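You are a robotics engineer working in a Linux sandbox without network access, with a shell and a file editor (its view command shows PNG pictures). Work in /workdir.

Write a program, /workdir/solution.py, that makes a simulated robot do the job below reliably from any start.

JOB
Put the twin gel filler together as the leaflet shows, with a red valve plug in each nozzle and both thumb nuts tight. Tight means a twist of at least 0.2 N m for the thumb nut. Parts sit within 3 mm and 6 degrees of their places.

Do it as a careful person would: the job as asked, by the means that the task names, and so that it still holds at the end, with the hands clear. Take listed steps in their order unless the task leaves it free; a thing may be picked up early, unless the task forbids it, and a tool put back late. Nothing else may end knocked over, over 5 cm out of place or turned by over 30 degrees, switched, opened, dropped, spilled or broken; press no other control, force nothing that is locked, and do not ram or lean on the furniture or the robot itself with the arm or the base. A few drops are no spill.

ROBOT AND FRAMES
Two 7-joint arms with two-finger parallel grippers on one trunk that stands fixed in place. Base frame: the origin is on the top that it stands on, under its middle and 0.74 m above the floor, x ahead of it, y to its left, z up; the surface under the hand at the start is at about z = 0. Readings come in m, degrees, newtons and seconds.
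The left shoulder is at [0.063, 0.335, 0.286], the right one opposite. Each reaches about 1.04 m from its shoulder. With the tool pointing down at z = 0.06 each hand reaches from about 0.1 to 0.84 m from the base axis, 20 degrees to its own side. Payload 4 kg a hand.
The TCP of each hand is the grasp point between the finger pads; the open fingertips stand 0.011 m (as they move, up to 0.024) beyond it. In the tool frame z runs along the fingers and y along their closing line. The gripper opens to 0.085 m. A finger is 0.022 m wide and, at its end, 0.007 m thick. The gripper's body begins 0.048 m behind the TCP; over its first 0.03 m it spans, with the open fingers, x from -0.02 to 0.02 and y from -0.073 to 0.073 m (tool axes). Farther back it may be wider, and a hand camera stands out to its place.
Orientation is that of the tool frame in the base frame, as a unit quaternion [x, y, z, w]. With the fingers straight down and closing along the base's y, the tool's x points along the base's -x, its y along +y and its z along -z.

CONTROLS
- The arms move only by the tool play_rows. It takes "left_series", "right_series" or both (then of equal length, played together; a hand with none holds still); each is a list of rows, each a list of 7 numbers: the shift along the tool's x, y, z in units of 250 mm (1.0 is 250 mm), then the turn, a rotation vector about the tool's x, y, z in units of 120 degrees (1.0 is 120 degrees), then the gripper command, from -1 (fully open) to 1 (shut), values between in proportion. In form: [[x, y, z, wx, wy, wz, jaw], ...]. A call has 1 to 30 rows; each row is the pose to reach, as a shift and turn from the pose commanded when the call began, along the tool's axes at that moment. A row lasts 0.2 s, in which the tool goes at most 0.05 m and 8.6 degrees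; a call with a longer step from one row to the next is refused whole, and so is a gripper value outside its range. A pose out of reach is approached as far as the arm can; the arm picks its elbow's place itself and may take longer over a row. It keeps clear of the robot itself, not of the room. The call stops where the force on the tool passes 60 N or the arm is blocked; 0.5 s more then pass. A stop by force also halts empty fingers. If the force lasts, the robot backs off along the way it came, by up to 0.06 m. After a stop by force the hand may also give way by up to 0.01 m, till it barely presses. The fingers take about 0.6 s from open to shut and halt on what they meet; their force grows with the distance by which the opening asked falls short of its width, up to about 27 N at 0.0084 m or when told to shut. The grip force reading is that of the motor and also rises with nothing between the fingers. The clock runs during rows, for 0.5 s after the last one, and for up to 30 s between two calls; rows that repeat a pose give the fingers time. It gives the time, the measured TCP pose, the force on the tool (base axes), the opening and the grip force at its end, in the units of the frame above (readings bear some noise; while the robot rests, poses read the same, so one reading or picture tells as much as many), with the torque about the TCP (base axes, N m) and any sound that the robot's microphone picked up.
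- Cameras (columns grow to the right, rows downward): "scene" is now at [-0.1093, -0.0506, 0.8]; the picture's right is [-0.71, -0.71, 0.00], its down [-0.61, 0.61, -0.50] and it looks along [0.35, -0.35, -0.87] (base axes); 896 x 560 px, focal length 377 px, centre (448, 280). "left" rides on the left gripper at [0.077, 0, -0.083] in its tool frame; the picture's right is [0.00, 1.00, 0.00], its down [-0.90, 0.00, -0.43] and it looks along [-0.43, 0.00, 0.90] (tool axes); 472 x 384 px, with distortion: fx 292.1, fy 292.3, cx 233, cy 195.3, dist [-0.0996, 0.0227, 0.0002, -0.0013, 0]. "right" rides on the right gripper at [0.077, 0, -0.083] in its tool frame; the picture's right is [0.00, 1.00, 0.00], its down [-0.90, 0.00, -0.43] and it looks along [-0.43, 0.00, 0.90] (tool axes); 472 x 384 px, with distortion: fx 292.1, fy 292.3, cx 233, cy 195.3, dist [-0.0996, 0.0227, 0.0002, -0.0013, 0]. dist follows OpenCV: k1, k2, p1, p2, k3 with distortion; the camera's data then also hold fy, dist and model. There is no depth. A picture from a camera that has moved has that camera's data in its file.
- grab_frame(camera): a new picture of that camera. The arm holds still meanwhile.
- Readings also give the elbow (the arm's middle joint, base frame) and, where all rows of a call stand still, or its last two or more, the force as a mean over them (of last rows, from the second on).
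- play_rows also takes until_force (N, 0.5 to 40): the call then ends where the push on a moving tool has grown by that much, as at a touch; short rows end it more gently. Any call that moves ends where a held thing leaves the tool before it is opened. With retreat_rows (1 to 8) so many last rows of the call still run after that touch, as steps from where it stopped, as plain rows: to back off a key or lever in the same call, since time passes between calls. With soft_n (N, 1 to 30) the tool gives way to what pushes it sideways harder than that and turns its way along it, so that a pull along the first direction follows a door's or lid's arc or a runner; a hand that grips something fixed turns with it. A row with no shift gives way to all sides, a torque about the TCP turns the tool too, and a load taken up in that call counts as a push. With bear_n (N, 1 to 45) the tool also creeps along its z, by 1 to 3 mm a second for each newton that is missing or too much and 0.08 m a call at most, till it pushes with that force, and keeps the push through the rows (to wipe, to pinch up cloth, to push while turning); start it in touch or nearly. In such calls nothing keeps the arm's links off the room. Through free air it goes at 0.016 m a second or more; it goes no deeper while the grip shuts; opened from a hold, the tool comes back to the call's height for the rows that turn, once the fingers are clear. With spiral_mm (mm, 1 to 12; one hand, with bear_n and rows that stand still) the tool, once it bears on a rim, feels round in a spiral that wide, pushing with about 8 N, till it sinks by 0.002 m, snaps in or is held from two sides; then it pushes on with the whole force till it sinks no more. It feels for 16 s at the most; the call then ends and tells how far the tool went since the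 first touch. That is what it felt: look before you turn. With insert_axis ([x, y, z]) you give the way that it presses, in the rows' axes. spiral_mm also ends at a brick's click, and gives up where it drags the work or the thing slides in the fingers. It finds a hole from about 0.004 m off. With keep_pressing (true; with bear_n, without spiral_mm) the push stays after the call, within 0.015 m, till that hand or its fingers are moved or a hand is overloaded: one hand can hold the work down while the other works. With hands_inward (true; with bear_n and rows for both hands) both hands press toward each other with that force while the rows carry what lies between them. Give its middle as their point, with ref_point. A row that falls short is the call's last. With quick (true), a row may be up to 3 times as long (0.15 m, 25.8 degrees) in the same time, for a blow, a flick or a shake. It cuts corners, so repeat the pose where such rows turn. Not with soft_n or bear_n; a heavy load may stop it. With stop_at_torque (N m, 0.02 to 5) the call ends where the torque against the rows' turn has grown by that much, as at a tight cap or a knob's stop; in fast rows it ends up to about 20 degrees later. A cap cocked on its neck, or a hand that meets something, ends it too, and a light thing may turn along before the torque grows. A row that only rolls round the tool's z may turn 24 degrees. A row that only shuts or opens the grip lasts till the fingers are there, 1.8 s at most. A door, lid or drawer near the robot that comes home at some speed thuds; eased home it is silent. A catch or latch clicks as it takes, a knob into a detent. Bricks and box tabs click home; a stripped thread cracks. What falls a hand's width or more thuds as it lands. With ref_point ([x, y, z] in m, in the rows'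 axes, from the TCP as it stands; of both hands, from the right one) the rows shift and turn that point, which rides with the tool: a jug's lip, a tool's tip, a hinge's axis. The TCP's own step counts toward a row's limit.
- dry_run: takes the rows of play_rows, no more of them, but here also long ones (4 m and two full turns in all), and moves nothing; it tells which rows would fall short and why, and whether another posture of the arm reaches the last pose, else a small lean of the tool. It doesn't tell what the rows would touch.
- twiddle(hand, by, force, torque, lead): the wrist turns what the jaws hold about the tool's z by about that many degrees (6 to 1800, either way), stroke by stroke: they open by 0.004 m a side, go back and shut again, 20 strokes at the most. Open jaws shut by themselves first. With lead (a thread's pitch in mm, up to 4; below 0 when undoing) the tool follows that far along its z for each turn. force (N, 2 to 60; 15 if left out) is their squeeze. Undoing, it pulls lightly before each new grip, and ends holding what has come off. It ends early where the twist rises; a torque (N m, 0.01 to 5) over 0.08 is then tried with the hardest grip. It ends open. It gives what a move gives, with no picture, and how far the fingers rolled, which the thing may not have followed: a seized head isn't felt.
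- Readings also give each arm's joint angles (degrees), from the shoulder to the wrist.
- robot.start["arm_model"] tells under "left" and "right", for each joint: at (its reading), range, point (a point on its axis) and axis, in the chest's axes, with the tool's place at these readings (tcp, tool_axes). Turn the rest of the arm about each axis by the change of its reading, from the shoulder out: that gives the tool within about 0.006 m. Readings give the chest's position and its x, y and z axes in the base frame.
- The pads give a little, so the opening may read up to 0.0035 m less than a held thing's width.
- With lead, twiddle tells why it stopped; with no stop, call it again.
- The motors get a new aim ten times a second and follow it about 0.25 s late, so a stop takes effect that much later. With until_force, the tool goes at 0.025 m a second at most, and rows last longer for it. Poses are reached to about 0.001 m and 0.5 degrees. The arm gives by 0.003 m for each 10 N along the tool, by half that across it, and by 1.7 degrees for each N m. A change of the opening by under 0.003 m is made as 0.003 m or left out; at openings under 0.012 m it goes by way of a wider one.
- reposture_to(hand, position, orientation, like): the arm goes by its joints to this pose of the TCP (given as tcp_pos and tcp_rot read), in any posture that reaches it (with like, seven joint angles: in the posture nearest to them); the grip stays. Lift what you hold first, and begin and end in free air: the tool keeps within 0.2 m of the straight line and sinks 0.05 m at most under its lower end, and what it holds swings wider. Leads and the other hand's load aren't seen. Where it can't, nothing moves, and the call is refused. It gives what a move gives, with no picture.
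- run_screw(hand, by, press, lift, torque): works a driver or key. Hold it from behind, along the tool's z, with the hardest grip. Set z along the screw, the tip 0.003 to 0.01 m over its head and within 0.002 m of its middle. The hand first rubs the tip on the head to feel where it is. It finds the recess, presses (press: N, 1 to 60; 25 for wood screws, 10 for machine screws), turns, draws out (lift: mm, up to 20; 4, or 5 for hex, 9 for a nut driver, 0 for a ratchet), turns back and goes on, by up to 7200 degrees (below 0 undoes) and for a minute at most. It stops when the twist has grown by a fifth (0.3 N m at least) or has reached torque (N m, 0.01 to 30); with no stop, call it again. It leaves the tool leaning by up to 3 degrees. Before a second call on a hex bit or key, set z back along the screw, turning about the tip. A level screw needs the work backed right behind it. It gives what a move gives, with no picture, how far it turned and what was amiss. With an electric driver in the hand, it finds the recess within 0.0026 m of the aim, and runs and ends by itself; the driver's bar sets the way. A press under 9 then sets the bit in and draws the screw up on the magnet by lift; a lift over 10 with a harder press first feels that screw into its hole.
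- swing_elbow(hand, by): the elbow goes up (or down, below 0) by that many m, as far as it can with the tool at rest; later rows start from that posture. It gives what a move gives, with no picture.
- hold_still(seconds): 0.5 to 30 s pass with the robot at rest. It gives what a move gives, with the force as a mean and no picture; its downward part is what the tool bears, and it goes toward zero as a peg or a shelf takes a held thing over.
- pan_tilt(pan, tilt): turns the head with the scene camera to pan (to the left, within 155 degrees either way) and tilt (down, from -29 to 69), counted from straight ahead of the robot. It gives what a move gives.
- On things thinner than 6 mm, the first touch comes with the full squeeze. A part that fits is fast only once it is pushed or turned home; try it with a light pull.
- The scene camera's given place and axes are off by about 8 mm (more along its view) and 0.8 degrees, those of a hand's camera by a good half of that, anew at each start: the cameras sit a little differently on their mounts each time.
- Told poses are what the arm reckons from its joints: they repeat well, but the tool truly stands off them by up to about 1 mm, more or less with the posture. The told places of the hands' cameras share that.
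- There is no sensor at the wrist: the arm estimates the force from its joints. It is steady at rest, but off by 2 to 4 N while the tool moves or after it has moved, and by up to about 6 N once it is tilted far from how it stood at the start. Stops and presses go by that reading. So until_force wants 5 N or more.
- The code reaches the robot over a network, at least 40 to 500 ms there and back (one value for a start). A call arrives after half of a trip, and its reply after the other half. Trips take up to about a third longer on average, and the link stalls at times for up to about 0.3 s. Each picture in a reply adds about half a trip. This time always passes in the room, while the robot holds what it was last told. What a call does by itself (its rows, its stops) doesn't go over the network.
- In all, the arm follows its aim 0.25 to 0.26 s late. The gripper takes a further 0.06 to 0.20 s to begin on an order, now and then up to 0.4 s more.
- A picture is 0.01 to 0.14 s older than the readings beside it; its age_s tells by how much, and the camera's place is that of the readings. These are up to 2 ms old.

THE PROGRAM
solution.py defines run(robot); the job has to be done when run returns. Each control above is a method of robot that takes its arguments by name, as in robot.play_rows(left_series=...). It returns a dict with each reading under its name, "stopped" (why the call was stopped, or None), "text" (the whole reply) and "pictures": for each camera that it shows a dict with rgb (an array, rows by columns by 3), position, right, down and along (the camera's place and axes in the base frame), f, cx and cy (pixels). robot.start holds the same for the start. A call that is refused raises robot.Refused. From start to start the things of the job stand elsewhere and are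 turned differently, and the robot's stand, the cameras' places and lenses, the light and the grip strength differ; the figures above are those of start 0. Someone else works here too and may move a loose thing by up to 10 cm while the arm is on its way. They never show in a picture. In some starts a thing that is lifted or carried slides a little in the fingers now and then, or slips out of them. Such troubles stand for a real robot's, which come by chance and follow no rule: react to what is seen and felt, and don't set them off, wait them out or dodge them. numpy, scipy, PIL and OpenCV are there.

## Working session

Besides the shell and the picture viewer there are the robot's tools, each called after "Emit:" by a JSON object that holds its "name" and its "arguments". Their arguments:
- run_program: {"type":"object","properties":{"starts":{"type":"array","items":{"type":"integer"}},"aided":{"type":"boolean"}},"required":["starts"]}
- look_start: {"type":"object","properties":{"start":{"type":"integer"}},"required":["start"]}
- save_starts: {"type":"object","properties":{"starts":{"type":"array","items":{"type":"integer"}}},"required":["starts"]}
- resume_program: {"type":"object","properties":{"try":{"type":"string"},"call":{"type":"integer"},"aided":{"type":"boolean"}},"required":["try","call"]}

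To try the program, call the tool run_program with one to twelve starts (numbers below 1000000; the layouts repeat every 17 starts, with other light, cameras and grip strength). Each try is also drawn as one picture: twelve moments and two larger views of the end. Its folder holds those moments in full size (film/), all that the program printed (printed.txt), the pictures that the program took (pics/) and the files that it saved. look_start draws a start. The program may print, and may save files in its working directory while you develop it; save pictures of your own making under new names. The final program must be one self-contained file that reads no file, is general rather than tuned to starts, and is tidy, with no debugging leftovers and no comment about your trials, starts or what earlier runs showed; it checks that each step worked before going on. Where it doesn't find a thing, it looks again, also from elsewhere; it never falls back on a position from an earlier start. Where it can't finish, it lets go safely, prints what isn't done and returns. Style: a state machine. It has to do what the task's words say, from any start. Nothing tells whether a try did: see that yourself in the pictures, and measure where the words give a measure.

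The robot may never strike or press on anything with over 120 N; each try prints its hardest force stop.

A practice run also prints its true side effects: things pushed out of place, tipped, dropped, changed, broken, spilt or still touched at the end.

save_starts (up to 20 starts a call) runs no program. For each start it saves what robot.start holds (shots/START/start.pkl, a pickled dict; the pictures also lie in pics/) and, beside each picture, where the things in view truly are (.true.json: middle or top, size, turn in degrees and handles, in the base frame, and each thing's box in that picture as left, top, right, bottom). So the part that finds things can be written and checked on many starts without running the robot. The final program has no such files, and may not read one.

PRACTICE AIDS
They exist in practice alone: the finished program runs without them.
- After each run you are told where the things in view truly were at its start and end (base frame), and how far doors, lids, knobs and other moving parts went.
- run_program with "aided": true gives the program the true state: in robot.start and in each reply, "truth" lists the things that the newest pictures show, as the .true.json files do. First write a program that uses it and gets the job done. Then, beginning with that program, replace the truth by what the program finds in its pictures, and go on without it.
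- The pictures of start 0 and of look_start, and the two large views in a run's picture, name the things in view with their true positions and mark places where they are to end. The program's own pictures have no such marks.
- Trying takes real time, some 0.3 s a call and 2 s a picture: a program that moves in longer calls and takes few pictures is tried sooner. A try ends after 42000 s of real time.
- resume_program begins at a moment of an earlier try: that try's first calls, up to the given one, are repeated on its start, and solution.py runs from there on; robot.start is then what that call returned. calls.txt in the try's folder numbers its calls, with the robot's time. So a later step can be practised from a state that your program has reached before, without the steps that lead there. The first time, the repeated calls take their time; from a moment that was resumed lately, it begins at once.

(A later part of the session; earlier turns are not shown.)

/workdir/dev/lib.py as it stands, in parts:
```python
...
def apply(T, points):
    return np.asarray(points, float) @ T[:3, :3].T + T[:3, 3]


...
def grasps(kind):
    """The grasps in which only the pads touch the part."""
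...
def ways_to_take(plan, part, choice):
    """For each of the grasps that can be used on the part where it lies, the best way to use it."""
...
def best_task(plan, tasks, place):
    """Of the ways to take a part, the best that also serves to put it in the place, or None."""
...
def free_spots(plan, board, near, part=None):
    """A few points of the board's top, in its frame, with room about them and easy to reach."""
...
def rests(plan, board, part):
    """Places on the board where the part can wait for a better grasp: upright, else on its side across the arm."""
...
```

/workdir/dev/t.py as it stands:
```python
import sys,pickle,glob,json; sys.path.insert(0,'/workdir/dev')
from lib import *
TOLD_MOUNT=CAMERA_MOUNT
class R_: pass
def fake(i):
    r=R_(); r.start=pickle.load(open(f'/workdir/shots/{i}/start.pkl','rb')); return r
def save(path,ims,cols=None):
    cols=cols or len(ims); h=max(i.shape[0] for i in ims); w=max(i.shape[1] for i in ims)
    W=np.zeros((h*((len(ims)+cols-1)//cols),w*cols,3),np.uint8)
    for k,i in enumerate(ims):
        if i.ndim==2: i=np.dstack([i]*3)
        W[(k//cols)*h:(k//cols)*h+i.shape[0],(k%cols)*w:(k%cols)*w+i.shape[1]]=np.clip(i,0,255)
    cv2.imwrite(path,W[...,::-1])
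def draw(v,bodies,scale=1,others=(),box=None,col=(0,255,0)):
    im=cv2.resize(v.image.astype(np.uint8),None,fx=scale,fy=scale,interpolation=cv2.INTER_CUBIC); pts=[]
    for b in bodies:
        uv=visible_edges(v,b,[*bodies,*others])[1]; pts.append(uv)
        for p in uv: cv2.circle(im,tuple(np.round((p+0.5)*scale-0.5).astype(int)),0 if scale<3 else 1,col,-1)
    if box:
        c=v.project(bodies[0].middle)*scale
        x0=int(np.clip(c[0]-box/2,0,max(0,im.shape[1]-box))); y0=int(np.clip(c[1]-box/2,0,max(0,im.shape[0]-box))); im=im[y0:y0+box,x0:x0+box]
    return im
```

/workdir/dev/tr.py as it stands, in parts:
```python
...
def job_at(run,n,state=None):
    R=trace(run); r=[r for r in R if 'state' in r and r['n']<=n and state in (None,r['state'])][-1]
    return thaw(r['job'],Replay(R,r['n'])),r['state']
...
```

```bash
cd /workdir; cd dev; python3 tr.py 036_start111 | cut -c1-900 | tail -3; python3 tr.py 036_start111 215 300 | cut -c1-200
```

```text
 nozzle: 150 choose, 150 pick, 158 carry, 160 line_up, 163 insert, 165 release, 168 advance, 
 plug: 169 choose, 169 search, 176 choose, 176 pick, 184 search, 192 choose, 192 search, 200 choose, 200 pick, 208 carry, 210 line_up, 213 insert, 215 push, 218 release, 221 press, 228 advance, 
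 plug: 229 choose, 229 pick, 237 carry, 239 line_up, 242 insert, 244 release, 247 search, 255 choose, 255 pick, 263 carry, 265 line_up, 268 insert, 270 release, 273 search, 281 choose, 281 pick, 289 carry, 291 line_up, 294 insert, 296 release, 299 search, 307 choose, 307 pick, 316 carry, 318 line_up, 321 insert, 323 release, 326 search, 334 choose, 334 pick, 343 carry, 345 line_up, 348 insert, 350 release, 353 search, 361 choose, 361 pick, 369 carry, 371 line_up, 374 insert, 376 release, 379 search, 387 choose, 387 pick, 396 carry, 398 line_up, 401 insert, 403 release, 406 search, 414 choose, 414 pick, 422 carry, 424 line_up, 427 insert, 429 release, 432 search, 440 choose, 440 pick, 448 carry, 450 line_up, 453 insert, 455 release, 458 search, 466 choose, 466 pick, 475 carry, 477 line_up, 480 insert, 482 release, 485 search, 493 choose, 493 pick, 502 carry, 504 line_up, 507 insert, 509 r
  215 363.2 play  [-32.8  -1.1 128.1] w15.1 F[-0.1  1.2  3.3]  
== 215 push plug load off [ 0.7 -0.1  0.6] [ 0.  -0.1  0. ]
  216 381.7 play {'bear_n': 45, 'spiral_mm': 4} [-32.6  -2.  119.4] w15.1 F[-3.  -1.2 26.1]  
  217 382.6 play  [-32.6  -1.9 119.4] w15.1 F[-4.2 -3.5 25.3]  
  218 look [-33.5  -1.7 119.7] e plug[ -22.4 -180.4   10. ]t180 e plug[-32.   -2.9  93. ]t0
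== 218 release plug load off [ 0.7 -0.1  0.6] [ 0.  -0.1  0. ]
  219 384.6 play  [-32.1  -1.9 119.3] w23.9 F[ 0.4  0.8 -0.4]  
  220 385.7 play  [-26.5   4.2 149.1] w23.9 F[ 0.1  1.7 -2.1]  
  221 look [-27.5   3.8 148.9] e plug[ -22.2 -180.5   10. ]t180 e plug[-31.7  -3.1  93. ]t0
== 221 press plug 
  222 387.4 play  [-26.5   3.8 148.6] w0.0 F[ 0.1  1.6 -1.3]  
  223 388.3 play  [-31.   -1.4 144.2] w0.0 F[ 0.2  1.3 -1.8]  
  224 389.1 play  [-31.3  -2.3 133.9] w0.0 F[-0.1  1.4  0.3]  
  225 390.6 play {'until_force': 7} [-31.5  -2.7 126.2] w0.0 F[1.1 1.2 1.7] stopped in row 1 (right hand): the force on t 
  226 391.5 play  [-31.6  -2.7 126.2] w0.0 F[1.8 1.3 4.7]  
  227 look [-32.7  -2.6 126.4] e plug[ -22.2 -180.5   10. ]t180 e plug[-31.7  -3.1  93. ]t0
  228 392.7 play  [-31.1  -1.9 149.4] w0.0 F[-0.4  0.4 -2.3]  
== 228 advance plug 
  229 394.0 play  [-31.1  -1.9 237.5] w0.0 F[ 0.4  0.2 -1.7]  
== 229 choose plug 
== 229 pick plug lean 140 at [ 641.9 -240.6   17.6] tilt 180 final False
  230 400.3 play  [-31.5  -1.9 236.4] w22.9 F[-0.4  0.4 -1.4]  
  231 402.6 play  [  37.5 -153.9   80.3] w22.9 F[ 1.7 -0.4  0.5]  
  232 look [  36.  -154.    80.7] e plug[ -22.2 -180.5   10. ]t180 e plug[-31.7  -3.1  93. ]t0
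  233 404.2 play  [   5.3 -166.7   39.8] w22.9 F[ 3.3  0.  -0. ]  
  234 405.6 play {'until_force': 9} [  -5.1 -171.2   26.2] w22.9 F[2.6 0.6 1.5]  
  235 407.1 play  [  -4.7 -171.4   27.2] w7.3 F[2.4 0.4 2.9]  
  236 look [  -5.9 -171.2   27.3] e plug[ -22.9 -181.2   10. ]t180 e plug[-31.7  -3.1  93. ]t0
  237 408.9 play  [  -5.5 -171.3   66.4] w7.3 F[ 2.1  0.  -0.3]  
== 237 carry plug load off [ 1.2  0.  -0.2] [ 0. -0.  0.]
  238 415.2 play  [195.9  -9.4  56.7] w7.3 F[ 0.9 -0.1  1.1]  
  239 look [194.4  -9.2  56.7] e plug[181.1  -3.4  36. ]t92 e plug[-31.7  -3.1  93. ]t0
== 239 line_up plug load off [ 1.2  0.  -0.2] [ 0. -0.  0.]
  240 416.8 play  [194.8 -11.1  38.1] w7.3 F[ 1.2 -0.5  1. ]  
  241 look [193.2 -10.8  38.1] e plug[179.7  -4.8  17. ]t92 e plug[-31.7  -3.1  93. ]t0
  242 418.4 play  [194.7 -10.8  35. ] w7.3 F[ 1.5 -0.6  2.5]  
== 242 insert plug load off [ 1.2  0.  -0.2] [ 0. -0.  0.]
  243 419.8 play {'until_force': 7} [194.7 -11.4  28.6] w7.3 F[ 1.7 -0.1  0.9] stopped in row 1 (right hand): the force on t 
  244 420.7 play  [194.9 -11.5  28.4] w7.3 F[2.3 0.  6. ]  
== 244 release plug load off [ 1.2  0.  -0.2] [ 0. -0.  0.]
  245 422.2 play  [195.  -11.6  28.3] w15.1 F[ 1.6 -0.2  1. ]  
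  246 423.3 play  [226.5 -26.   56. ] w15.1 F[ 0.9  0.6 -0.7]  
  247 look [224.6 -25.7  55.8] e plug[179.7  -4.8   8. ]t90 e plug[-31.7  -3.1  93. ]t0
== 247 search plug 
  248 424.7 play  [226.1 -26.   55.7] w40.3 F[ 1.   0.9 -0.6]  
  249 426.0 play  [226.4 -25.7 152.6] w40.3 F[ 0.9 -0.1 -1.3]  
  250 428.8 play  [205.5  -4.9 150.5] w40.3 F[ 1.3  0.2 -1.4]  
  251 look [204.5  -4.7 150.5] e plug[179.7  -4.8   8. ]t90 e plug[-31.7  -3.1  93. ]t0
  252 432.0 play  [180.9 -30.9 149.3] w40.3 F[ 1.8  1.1 -2.2]  
  253 look [180.1 -30.6 149. ] e plug[179.7  -4.8   8. ]t90 e plug[-31.7  -3.1  93. ]t0
  254 435.2 play  [154.   -8.6 150.3] w40.3 F[ 0.7 -0.1 -1.9]  
  255 look [153.1  -8.6 150.9] e plug[179.7  -4.8   8. ]t90 e plug[-31.7  -3.1  93. ]t0
== 255 choose plug 
== 255 pick plug lean 90 at [ 374.8 -221.    15.8] tilt 90 final False
  256 439.7 play  [153.9  -8.6 150.5] w32.5 F[ 0.6 -0.1 -1.8]  
  257 441.4 play  [174.   -1.8  98.8] w32.5 F[-0.3 -0.1 -0.1]  
  258 look [173.   -1.6  98.9] e plug[179.7  -4.8   8. ]t90 e plug[-31.7  -3.1  93. ]t0
  259 442.9 play  [175.2  -1.4  47.3] w32.5 F[ 0.1  0.8 -0. ]  
  260 444.4 play {'until_force': 9} [174.6  -1.7  30. ] w32.5 F[-0.4  1.3 -0.4]  
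  261 445.5 play  [174.4  -1.7  29.9] w15.1 F[-0.4  1.8 -1.2]  
  262 look [173.7  -1.4  29.8] e plug[179.7  -4.8   8. ]t90 e plug[-31.7  -3.1  93. ]t0
  263 447.2 play  [174.9  -1.4  70. ] w15.1 F[-0.6  1.  -1.8]  
== 263 carry plug load off [-0.4 -0.2 -0.3] [-0.   0.1 -0. ]
  264 448.3 play  [172.4  -1.   57.7] w15.1 F[0.4 1.1 0.2]  
  265 look [171.4  -1.1  57.6] e plug[177.6  -4.1  36. ]t90 e plug[-31.7  -3.1  93. ]t0
== 265 line_up plug load off [-0.4 -0.2 -0.3] [-0.   0.1 -0. ]
  266 449.9 play  [175.2  -0.9  39.5] w15.1 F[-0.   0.3  0.1]  
  267 look [174.2  -0.8  39.8] e plug[180.4  -4.1  18. ]t90 e plug[-31.7  -3.1  93. ]t0
  268 451.5 play  [175.5  -1.9  36.7] w15.1 F[1.  1.1 0.4]  
== 268 insert plug load off [-0.4 -0.2 -0.3] [-0.   0.1 -0. ]
  269 452.9 play {'until_force': 7} [176.   -0.5  29.9] w15.1 F[-0.9  1.2  0.2] stopped in row 1 (right hand): the force on t 
  270 453.8 play  [175.8  -1.   29.9] w15.1 F[1.3 2.3 5.7]  
== 270 release plug load off [-0.4 -0.2 -0.3] [-0.   0.1 -0. ]
  271 455.7 play  [175.7  -1.1  29.9] w23.9 F[-0.6  0.1 -0.4]  
  272 456.8 play  [175.1  -0.8  73.2] w23.9 F[ 0.2 -0.1 -1.3]  
  273 look [174.3  -1.   72.9] e plug[181.1  -4.8   8. ]t90 e plug[-31.7  -3.1  93. ]t0
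== 273 search plug 
  274 458.2 play  [175.3  -1.1  72.5] w40.0 F[ 0.3 -0.6 -1.1]  
  275 459.3 play  [175.4  -1.2 152. ] w40.0 F[ 0.3  0.4 -1.3]  
  276 460.8 play  [164.6  16.4 149.7] w40.0 F[ 1.8 -0.7 -0.4]  
  277 look [163.5  16.3 149.8] e plug[181.1  -4.8   8. ]t90 e plug[-31.7  -3.1  93. ]t0
  278 464.0 play  [159.8 -19.4 149.9] w40.0 F[-0.9  1.3 -1.4]  
  279 look [158.7 -19.6 150. ] e plug[181.1  -4.8   8. ]t90 e plug[-31.7  -3.1  93. ]t0
  280 467.1 play  [194.9 -26.2 150.6] w40.0 F[-0.5 -0.1 -0.6]  
  281 look [193.7 -26.1 150.5] e plug[181.1  -4.8   8. ]t90 e plug[-31.7  -3.1  93. ]t0
== 281 choose plug 
== 281 pick plug lean 90 at [ 373.8 -220.4   15.8] tilt 90 final False
  282 471.6 play  [194.8 -26.2 150.8] w32.0 F[-0.6 -0.  -0.6]  
  283 476.0 play  [174.8  -1.   99.7] w32.0 F[-0.4  0.4  0.4]  
  284 look [174.   -0.9  99.9] e plug[181.1  -4.8   8. ]t90 e plug[-31.7  -3.1  93. ]t0
  285 477.6 play  [176.3  -1.3  47. ] w32.0 F[ 0.6 -0.3  0.1]  
  286 479.0 play {'until_force': 9} [176.5  -1.2  29. ] w32.0 F[0.4 0.  0.9]  
  287 480.3 play  [176.7  -1.4  29.1] w15.1 F[0.6 0.1 1. ]  
  288 look [175.7  -1.4  28.9] e plug[181.1  -4.8   8. ]t90 e plug[-31.7  -3.1  93. ]t0
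  289 481.9 play  [176.8  -0.7  69.5] w15.1 F[-0.7  0.1 -2.7]  
== 289 carry plug load off [ 0.6 -0.2  0.6] [-0. -0.  0.]
  290 483.0 play  [175.5  -2.   56.8] w15.1 F[ 0.4  0.4 -0.4]  
  291 look [174.4  -2.1  57.1] e plug[179.7  -4.8  36. ]t90 e plug[-31.7  -3.1  93. ]t0
== 291 line_up plug load off [ 0.6 -0.2  0.6] [-0. -0.  0.]
  292 484.6 play  [175.6  -1.3  37.8] w15.1 F[-0.3  1.   1.6]  
  293 look [174.7  -1.2  38. ] e plug[180.4  -4.1  17. ]t90 e plug[-31.7  -3.1  93. ]t0
  294 486.3 play  [176.3  -2.4  36. ] w15.1 F[-0.8  1.6  0. ]  
== 294 insert plug load off [ 0.6 -0.2  0.6] [-0. -0.  0.]
  295 487.6 play {'until_force': 7} [176.5  -2.8  28.8] w15.1 F[-0.6  1.6  0.5] stopped in row 1 (right hand): the force on t 
  296 488.5 play  [176.5  -2.6  28.8] w15.1 F[-0.2  2.6  5.8]  
== 296 release plug load off [ 0.6 -0.2  0.6] [-0. -0.  0.]
  297 490.2 play  [176.5  -2.6  28.8] w23.9 F[-0.   1.6  0.4]  
  298 491.3 play  [176.6  -1.7  72.4] w23.9 F[-0.6 -0.1 -2.1]  
  299 look [175.6  -1.7  72. ] e plug[180.4  -5.5   8. ]t90 e plug[-31.7  -3.1  93. ]t0
== 299 search plug 
  300 492.7 play  [176.6  -1.9  71.9] w40.0 F[-0.2  0.1 -1.8]  
```

```bash
cd /workdir/dev; cat > q6.py <<'E'
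from tr import *
j,_=job_at('036_start111',255,'choose'); plan=j.plan
p=[b for b in plan.loose if b.kind=='plug'][0]
Bi=inv(j.board.T)
print(apply(Bi,p.middle),(Bi@p.T)[:3,2],p.resting,p.margin,'shoulder',apply(Bi,plan.arm.shoulder))
for b in plan.loose: print(b.kind,apply(Bi,b.middle),b.margin)
tasks=ways_to_take(plan,p,grasps('plug'))
print(len(grasps('plug')),[(t.grasp.lean,t.grasp.width,round(t.score)) for t in tasks])
print(sorted({(g.lean,g.width) for g in grasps('plug')}))
for pl in rests(plan,j.board,p):
    t=best_task(plan,tasks,pl); print(len(pl.poses),t and (t.grasp.lean,t.score))
print(free_spots(plan,j.board,p.middle,p))
E
python3 q6.py
```

```text
[181.5  39.8  15.8] [-0.9  0.4  0. ] True 2.5 shoulder [323.1 343.5 285.8]
clamp plate [-242.7  -48.9   22. ] 1
bar [-40.5 -90.8  15.8] 2.5
nut [414.1  50.6   6. ] 2.5
nut [256.8  -7.4  14. ] 2.5
piston [ 259.9 -109.7   55.5] 2.5
piston [-64.1 212.7  34.2] 2.5
barrel [ 33.1 141.9  36. ] 2.5
barrel [191.  -96.1  36. ] 2.5
plug [181.5  39.8  15.8] 2.5
461 [(85, 16, 44), (90, 16, 44), (90, 16, 44), (85, 16, 43), (85, 16, 42), (80, 16, 42), (90, 16, 42), (90, 16, 42), (90, 16, 42), (90, 16, 42), (85, 16, 42), (95, 16, 42), (95, 16, 42), (80, 16, 41), (85, 16, 41), (90, 16, 41), (90, 16, 41), (90, 16, 41), (90, 16, 41), (80, 16, 41), (95, 16, 40), (95, 16, 40), (80, 16, 40), (95, 16, 40), (95, 16, 40), (100, 16, 39), (75, 16, 39), (95, 16, 39), (95, 16, 39), (75, 16, 39), (95, 16, 39), (95, 16, 39), (85, 16, 38), (75, 16, 38), (100, 16, 38), (100, 16, 38), (80, 16, 38), (100, 16, 37), (100, 16, 37), (100, 16, 37), (105, 16, 37), (85, 7.5, 37), (85, 7.5, 37), (105, 16, 36), (100, 16, 36), (80, 7.5, 36), (85, 7.5, 35), (85, 7.5, 35), (100, 16, 35), (105, 16, 35), (90, 7.5, 35), (90, 7.5, 35), (100, 16, 35), (80, 7.5, 35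), (90, 7.5, 34), (90, 7.5, 34), (75, 16, 34), (110, 16, 34), (70, 16, 34), (110, 16, 33), (110, 16, 33), (105, 16, 33), (95, 7.5, 33), (95, 7.5, 33), (100, 16, 33), (75, 7.5, 33), (95, 7.5, 32), (95, 7.5, 32), (105, 16, 32), (75, 7.5, 32), (105, 16, 32), (115, 16, 32), (115, 16, 31), (70, 7.5, 31), (70, 16, 31), (105, 16, 31), (120, 16, 30), (100, 7.5, 29), (70, 16, 29), (70, 16, 29), (120, 16, 29), (105, 16, 29), (125, 16, 28), (110, 16, 27), (100, 7.5, 27), (110, 16, 27), (110, 16, 27), (125, 16, 26), (130, 16, 26), (130, 16, 24), (135, 16, 24), (115, 16, 23), (115, 16, 23), (70, 16, 22), (140, 16, 22), (65, 7.5, 21), (120, 16, 20), (120, 16, 19), (135, 7.5, 19), (125, 16, 17), (140, 7.5, 17), (125, 16, 16), (130, 16, 14), (130, 16, 13)]
[(0, 16), (5, 16), (10, 16), (15, 16), (20, 16), (25, 16), (30, 16), (35, 16), (40, 16), (45, 16), (50, 16), (55, 7.5), (55, 16), (60, 7.5), (60, 16), (65, 7.5), (65, 16), (70, 7.5), (70, 16), (75, 7.5), (75, 16), (80, 7.5), (80, 16), (85, 7.5), (85, 16), (90, 7.5), (90, 16), (95, 7.5), (95, 16), (100, 7.5), (100, 16), (105, 7.5), (105, 16), (110, 7.5), (110, 16), (115, 7.5), (115, 16), (120, 7.5), (120, 16), (125, 7.5), (125, 16), (130, 7.5), (130, 16), (135, 7.5), (135, 16), (140, 7.5), (140, 16), (145, 7.5), (145, 16), (150, 7.5), (150, 16), (155, 7.5), (155, 16), (160, 7.5), (160, 16), (165, 7.5), (165, 16), (170, 7.5), (170, 16), (175, 7.5), (175, 16), (180, 7.5), (180, 16)]
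48 None
96 None
32 (90, np.float64(98.57821947668306))
[array([  80., -100.,    8.]), array([180.,  40.,   8.]), array([-160.,  120.,    8.]), array([320., -60.,   8.])]
```

```bash
cd /workdir/dev; python3 tr.py 036_start105 | cut -c1-1100 | sed -n '2,12p'
```

```text
 pan: 0 find_bench, 3 survey, 23 choose, 23 search, 30 choose, 30 pick, 38 carry, 40 line_up, 43 insert, 45 release, 48 try_floor, 55 search, 63 choose, 63 pick, 71 carry, 73 line_up, 76 insert, 79 carry, 81 line_up, 84 insert, 86 release, 89 try_floor, 96 search, 104 choose, 104 pick, 113 carry, 115 line_up, 118 insert, 120 release, 123 try_floor, 137 advance, 
 nozzle plate: 138 choose, 138 pick, 146 carry, 148 search, 155 choose, 155 pick, 163 carry, 165 line_up, 168 insert, 172 release, 175 advance, 
 nozzle: 176 choose, 176 pick, 184 search, 192 choose, 192 pick, 200 carry, 202 line_up, 205 insert, 207 release, 210 advance, 
 nozzle: 211 choose, 211 pick, 217 search, 225 choose, 225 pick, 231 search, 239 choose, 239 pick, 244 search, 252 choose, 252 pick, 260 carry, 262 line_up, 265 insert, 267 release, 270 search, 278 choose, 278 pick, 286 carry, 288 line_up, 291 insert, 293 release, 296 advance, 
 plug: 297 choose, 297 pick, 305 carry, 307 line_up, 310 insert, 312 push, 313 release, 316 press, 331 advance, 
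 plug: 332 choose, 332 pick, 340 carry, 342 line_up, 345 insert, 347 push, 348 release, 351 press, 366 advance, 
 barrel: 367 choose, 367 pick, 375 carry, 377 line_up, 380 insert, 382 release, 385 advance, 
 barrel: 386 choose, 386 pick, 394 carry, 396 line_up, 399 insert, 401 release, 404 advance, 
 piston: 405 choose, 405 pick, 413 carry, 415 line_up, 418 insert, 420 release, 423 press, 431 advance, 
 piston: 432 choose, 432 pick, 440 carry, 442 search, 455 choose, 455 shove, 461 search, 499 choose, 499 search, 532 choose, 532 search, 565 choose, 565 search, 598 choose, 598 search, 631 choose, 631 search, 664 choose, 664 search, 677 choose, 677 search, 684 choose, 684 pick, 692 carry, 695 set_aside, 701 search, 764 choose, 764 pick, 778 carry, 780 line_up, 783 insert, 785 push, 787 release, 790 press, 798 advance, 
 clamp plate: 798 choose, 798 pick, 806 carry, 808 line_up, 811 insert, 815 release, 818 gauge, 825 advance, 
```

```bash
cd /workdir && wc -l src/*.py && cat src/65_grasps.py
```

```text
     7 src/00_head.py
   101 src/10_geometry.py
   290 src/20_shapes.py
   185 src/30_vision.py
   349 src/40_finding.py
   171 src/50_arm.py
   145 src/60_planner.py
   202 src/65_grasps.py
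   622 src/70_job.py
  2072 total
# ---------------------------------------------------------------- grasps

HOLDS = {         # where the pads can take a part, the best first: its width, the point, how far the tips pass it
    "pan": [(2.5, (0, y, 12), depth) for depth in (6, 1.5) for y in (-27.75, 27.75)],
    "nozzle plate": [(50, (0, 0, 4), 4), (50, (0, 0, 4), 2)],
    "nozzle": [(42, (0, 0, 31), 3.5), (42, (0, 0, 32), 2)],
    "plug": [(16, (0, 0, 16), 2.5), (7.5, (0, 0, 4), 3)],
    "barrel": [(40, (0, 0, 44), 10), (40, (0, 0, 32), 6)],
    "piston": [(8, (0, 0, 62), 10), (8, (0, 0, 40), 5)],
    "clamp plate": [(50, (0, 0, 4), 3), (50, (0, 0, 4), 2)],
    "nut": [(25.5, (0, 0, 8), 4), (25.5, (0, 0, 7), 2)],
    "bar": [(22, (0, 0, 8), 5), (22, (0, 0, 8), 3)],
}
REVERSIBLE = {"nozzle plate", "barrel", "clamp plate", "nut", "bar"}
HOVER = 70        # how far back from a grasp the hand stops to look


@dataclass
class Grasp:
    T: np.ndarray                         # the tool's pose in the part's frame
    width: float
    lean: float                           # between the tool's axis and the part's
    cost: float

    @property
    def loose(self):
        """The opening that lets the part go."""
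        return max(self.width + 8, 14)


@dataclass
class Place:
    """Where a part is to go: poses that will do, in the frame of what carries it, and the straight way down."""
    on: Body
    poses: np.ndarray
    lead: float


@dataclass
class Task:
    """How a part is to be taken, and where to."""
    part: Body
    T: np.ndarray                         # of the part's poses that look alike, the one to which the grasp refers
    grasp: Grasp
    opening: float
    score: float
    place: Place = None


@cache
def grasps(kind):
    """The grasps in which only the pads touch the part."""
    found = []
    for rank, (width, point, depth) in enumerate(HOLDS[kind]):
        for lean in range(-175, 181, 5) if kind in ROUND else range(-30, 31, 10):
            for aside in (0, -4, 4, -7, 7) if kind in ROUND and abs(lean) > 20 else (0,):
                T = shift(*point) @ downward(0, lean) @ shift(aside, 0, depth - fingertip(width))
                if clearance(T, gripper_balls(width + 3), [Body(kind, np.eye(4))])[0] > 0.7:
                    found.append(Grasp(T, width, abs(lean), 4 * rank + 0.25 * abs(lean) + 0.4 * abs(aside)))
    return found


def spins(kind, T):
    """The poses about its own axis in which a part looks the same."""
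    return T @ np.array([turn(z=yaw) for yaw in range(0, 360, 15 if kind in ROUND else 180)])


def alike(part):
    """All poses in which the part looks the same."""
    T = part.T @ turn(z=heading(part.T[2])) if part.kind in ROUND else part.T
    flipped = [T @ shift(z=part.shape.height) @ turn(y=180)] if part.kind in REVERSIBLE else []
    return np.concatenate([spins(part.kind, each) for each in (T, *flipped)])


def ways_to_take(plan, part, choice):
    """For each of the grasps that can be used on the part where it lies, the best way to use it."""
    poses = alike(part)
    tools = (poses[None] @ np.array([grasp.T for grasp in choice])[:, None]).reshape(-1, 4, 4)
    ways = np.stack([tools @ shift(z=-back) for back in (0, 22, 45, HOVER)] + [shift(z=40) @ tools], 1)
    widths = np.repeat([grasp.width for grasp in choice], len(poses))
    level = (np.abs(tools[:, 2, 1]) < 0.55) & (tools[:, 2, 2] < -0.45)
    best = {}
    for width, (spare, cost) in itertools.product(np.unique(widths), ((16, 0), (9, 6))):
        index = np.flatnonzero(level & (widths == width))
        if len(index):
            score = plan.rate(ways[index], width + spare, 1.3) - cost
            index, score = index[np.isfinite(score)], score[np.isfinite(score)]
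            shut = plan.room(tools[index], width, [part]) > 1.3
            for k, value in zip(index[shut], score[shut]):
                which, variant = divmod(k, len(poses))
                task = Task(part, poses[variant], choice[which], width + spare, value - choice[which].cost)
                best[which] = max(best.get(which, task), task, key=lambda task: task.score)
    return sorted(best.values(), key=lambda task: -task.score)


def rate_place(plan, place, tool, opening, part=None, least=0.5):
    """How good each of the place's poses is for a part that is held with the tool at that pose in its frame."""
    tools = place.on.T @ place.poses @ tool
    ways = [shift(z=up) @ tools for up in (0, place.lead / 2 + 3, place.lead + 25)] + [tools @ shift(z=-45)]
    return plan.rate(np.stack(ways, 1), opening, least, [part])


def best_task(plan, tasks, place):
    """Of the ways to take a part, the best that also serves to put it in the place, or None."""
    served = []
    for task in tasks:
        score = rate_place(plan, place, task.grasp.T, task.grasp.loose, task.part).max()
        if np.isfinite(score):
            served.append(Task(task.part, task.T, task.grasp, task.opening, task.score + score, place))
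    return max(served, key=lambda task: task.score, default=None)


def space_about(plan, board, poses, part):
    """How much room a hand has about the poses, apart from the part."""
    others = [Body("fittings", board.T), *(thing for thing in plan.things if thing not in (TABLE, board, part))]
    return clearance(poses, np.array([(0, 0, 15, 45), (0, 0, 70, 45), (0, 0, 140, 55)]), others)


def free_spots(plan, board, near, part=None):
    """A few points of the board's top, in its frame, with room about them and easy to reach."""
    spots = np.array([(x, y, BOARD_TOP) for x in range(-300, 321, 20) for y in range(-100, 121, 20)], float)
    poses = board.T @ np.array([shift(*spot) for spot in spots])
    reach = norm(poses[:, :2, 3] - plan.arm.shoulder[:2], axis=1)
    score = np.minimum(space_about(plan, board, poses, part), 25)
    score -= 0.2 * np.maximum(np.abs(reach - 470) - 90, 0) + 0.02 * norm(poses[:, :3, 3] - near, axis=1)
    chosen = []
    for spot in spots[np.argsort(-score)]:
        if len(chosen) < 4 and all(norm(spot - other) > 50 for other in chosen):
            chosen.append(spot)
    return chosen


def rests(plan, board, part):
    """Places on the board where the part can wait for a better grasp: upright, else on its side across the arm."""
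    kind, shape = part.kind, part.shape
    spots = free_spots(plan, board, part.middle, part)
    if kind in SOCKETS:
        others = [other for other in plan.loose if other is not part]
        empty = [T for T in (shift(x, y, SOCKET_FLOOR) for x, y in SOCKETS[kind])
                 if clearance(board.T @ T, shape.balls, others)[0] > 3 and norm((board.T @ T - part.T)[:3, 3]) > 5]
        if empty:
            yield Place(board, np.concatenate([spins(kind, T) for T in empty]), SOCKET_DEPTH[kind])
    yield Place(board, np.array([shift(*spot) @ turn(z=yaw) for spot in spots for yaw in range(0, 360, 15)]), 2)
    if kind in ROUND and tilt(part.T) > 50:
        shoulder, lift = apply(inv(board.T), plan.arm.shoulder), shift(z=shape.hull[:, 0].max() + 1)
        across = [shift(*spot) @ turn(z=heading(spot - shoulder) + yaw) for spot in spots for yaw in (-90, -60, 60, 90)]
        lying = [turn(y=90) @ turn(z=spin) @ shift(*-shape.middle) for spin in (0, 180)]
        yield Place(board, np.array([lift @ A @ B for A in across for B in lying]), 2)


def openings(plan, board, part):
    """The directions in which the part can slide, each with how far it should and what room that gains."""
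    def beyond_board(points):
        return np.maximum((np.abs(apply(inv(board.T), points)[..., :2]) - BOARD_HALF + 20).max(-1), 0)

    others = [thing for thing in plan.things if thing is not part]
    foot = np.array([*part.middle[:2], apply(part.T, part.shape.hull)[:, 2].min()])
    lifted, lengths = shift(z=2) @ part.T, np.arange(10, 161, 10)
    least = min(clearance(lifted, part.shape.balls, others)[0], 1) - 0.5 - 0.06 * lengths
    for yaw in heading(part.T[:3, 0]) + np.arange(0, 360, 15):
        moves = np.array([shift(*length * turn(z=yaw)[:3, 0]) for length in lengths])
        free = clearance(moves @ lifted, part.shape.balls, others) > least
        free &= beyond_board(foot + moves[:, :3, 3]) < beyond_board(foot) + 5
        ends = moves @ shift(*foot)
        too_far = np.maximum(norm(ends[:, :2, 3] - plan.arm.shoulder[:2], axis=1) - 660, 0)
        gain = np.minimum(space_about(plan, board, ends, part), 10) - 0.5 * too_far - 0.05 * lengths
        gain[~np.logical_and.accumulate(free) | (lengths < 30)] = -np.inf
        if np.isfinite(gain.max()):
            yield shift(*foot) @ turn(z=yaw), lengths[gain.argmax()], gain.max()


def pushes(plan, board, part):
    """Where the fingertips can begin a push along their pose's x, with its length and its merit."""
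    on_edge = part.kind not in ROUND and 45 < tilt(part.T) < 135
    sheet = np.array([(x, 0, z) for x in range(-110, 111, 2) for z in range(1, 110, 2)])
    for frame, length, gain in openings(plan, board, part):
        width = apply(inv(frame) @ part.T, part.shape.hull)[:, 1].max()
        for aside in np.array([0, 0.45, -0.45, 0.85, -0.85][:1 if width < 25 else 5]) * width:
            x, _, z = sheet[part.shape.distance(apply(inv(part.T) @ frame @ shift(y=aside), sheet)) < 1.5].T
            heights = np.arange(3, z.max(initial=0) - 1, 3)
            for height in heights[::-1][2:5] if on_edge else heights[:8]:
                for behind in (18, 11):
                    start = frame @ shift(x[z > height - 3].min() - behind, aside, height)
                    tips = np.array([(ahead, 0, 7, 7) for ahead in range(0, length, 8)])
                    if clearance(start, tips, set(plan.things) - {part})[0] > 1:
                        yield start, length + behind - 8, gain - 0.08 * abs(aside) - 0.1 * (height - behind)


def way_to_shove(plan, board, part):
    """The tool's first pose and the straight way in which the shut fingers push the part into the open, or None."""
    for start, length, _ in sorted(pushes(plan, board, part), key=lambda push: -push[2])[:400]:
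        tools = np.array([start @ shift(z=abs(lean) / 6) @ downward(facing, lean) @ shift(z=-fingertip(0))
                          for facing in range(0, 360, 30) for lean in (0, 20, -20, 40, -40)])
        way = length * start[:3, 0]
        score = plan.rate(np.stack([shift(z=up) @ tools for up in (0, 15, 30, 50)], 1), 0, 1)
        if np.isfinite(score.max()):
            score += plan.rate(np.stack([shift(*t * way) @ tools for t in np.linspace(0.1, 1, 8)], 1), 0, 1, [part])
        if np.isfinite(score.max()):
            return tools[score.argmax()], way
    return None
```

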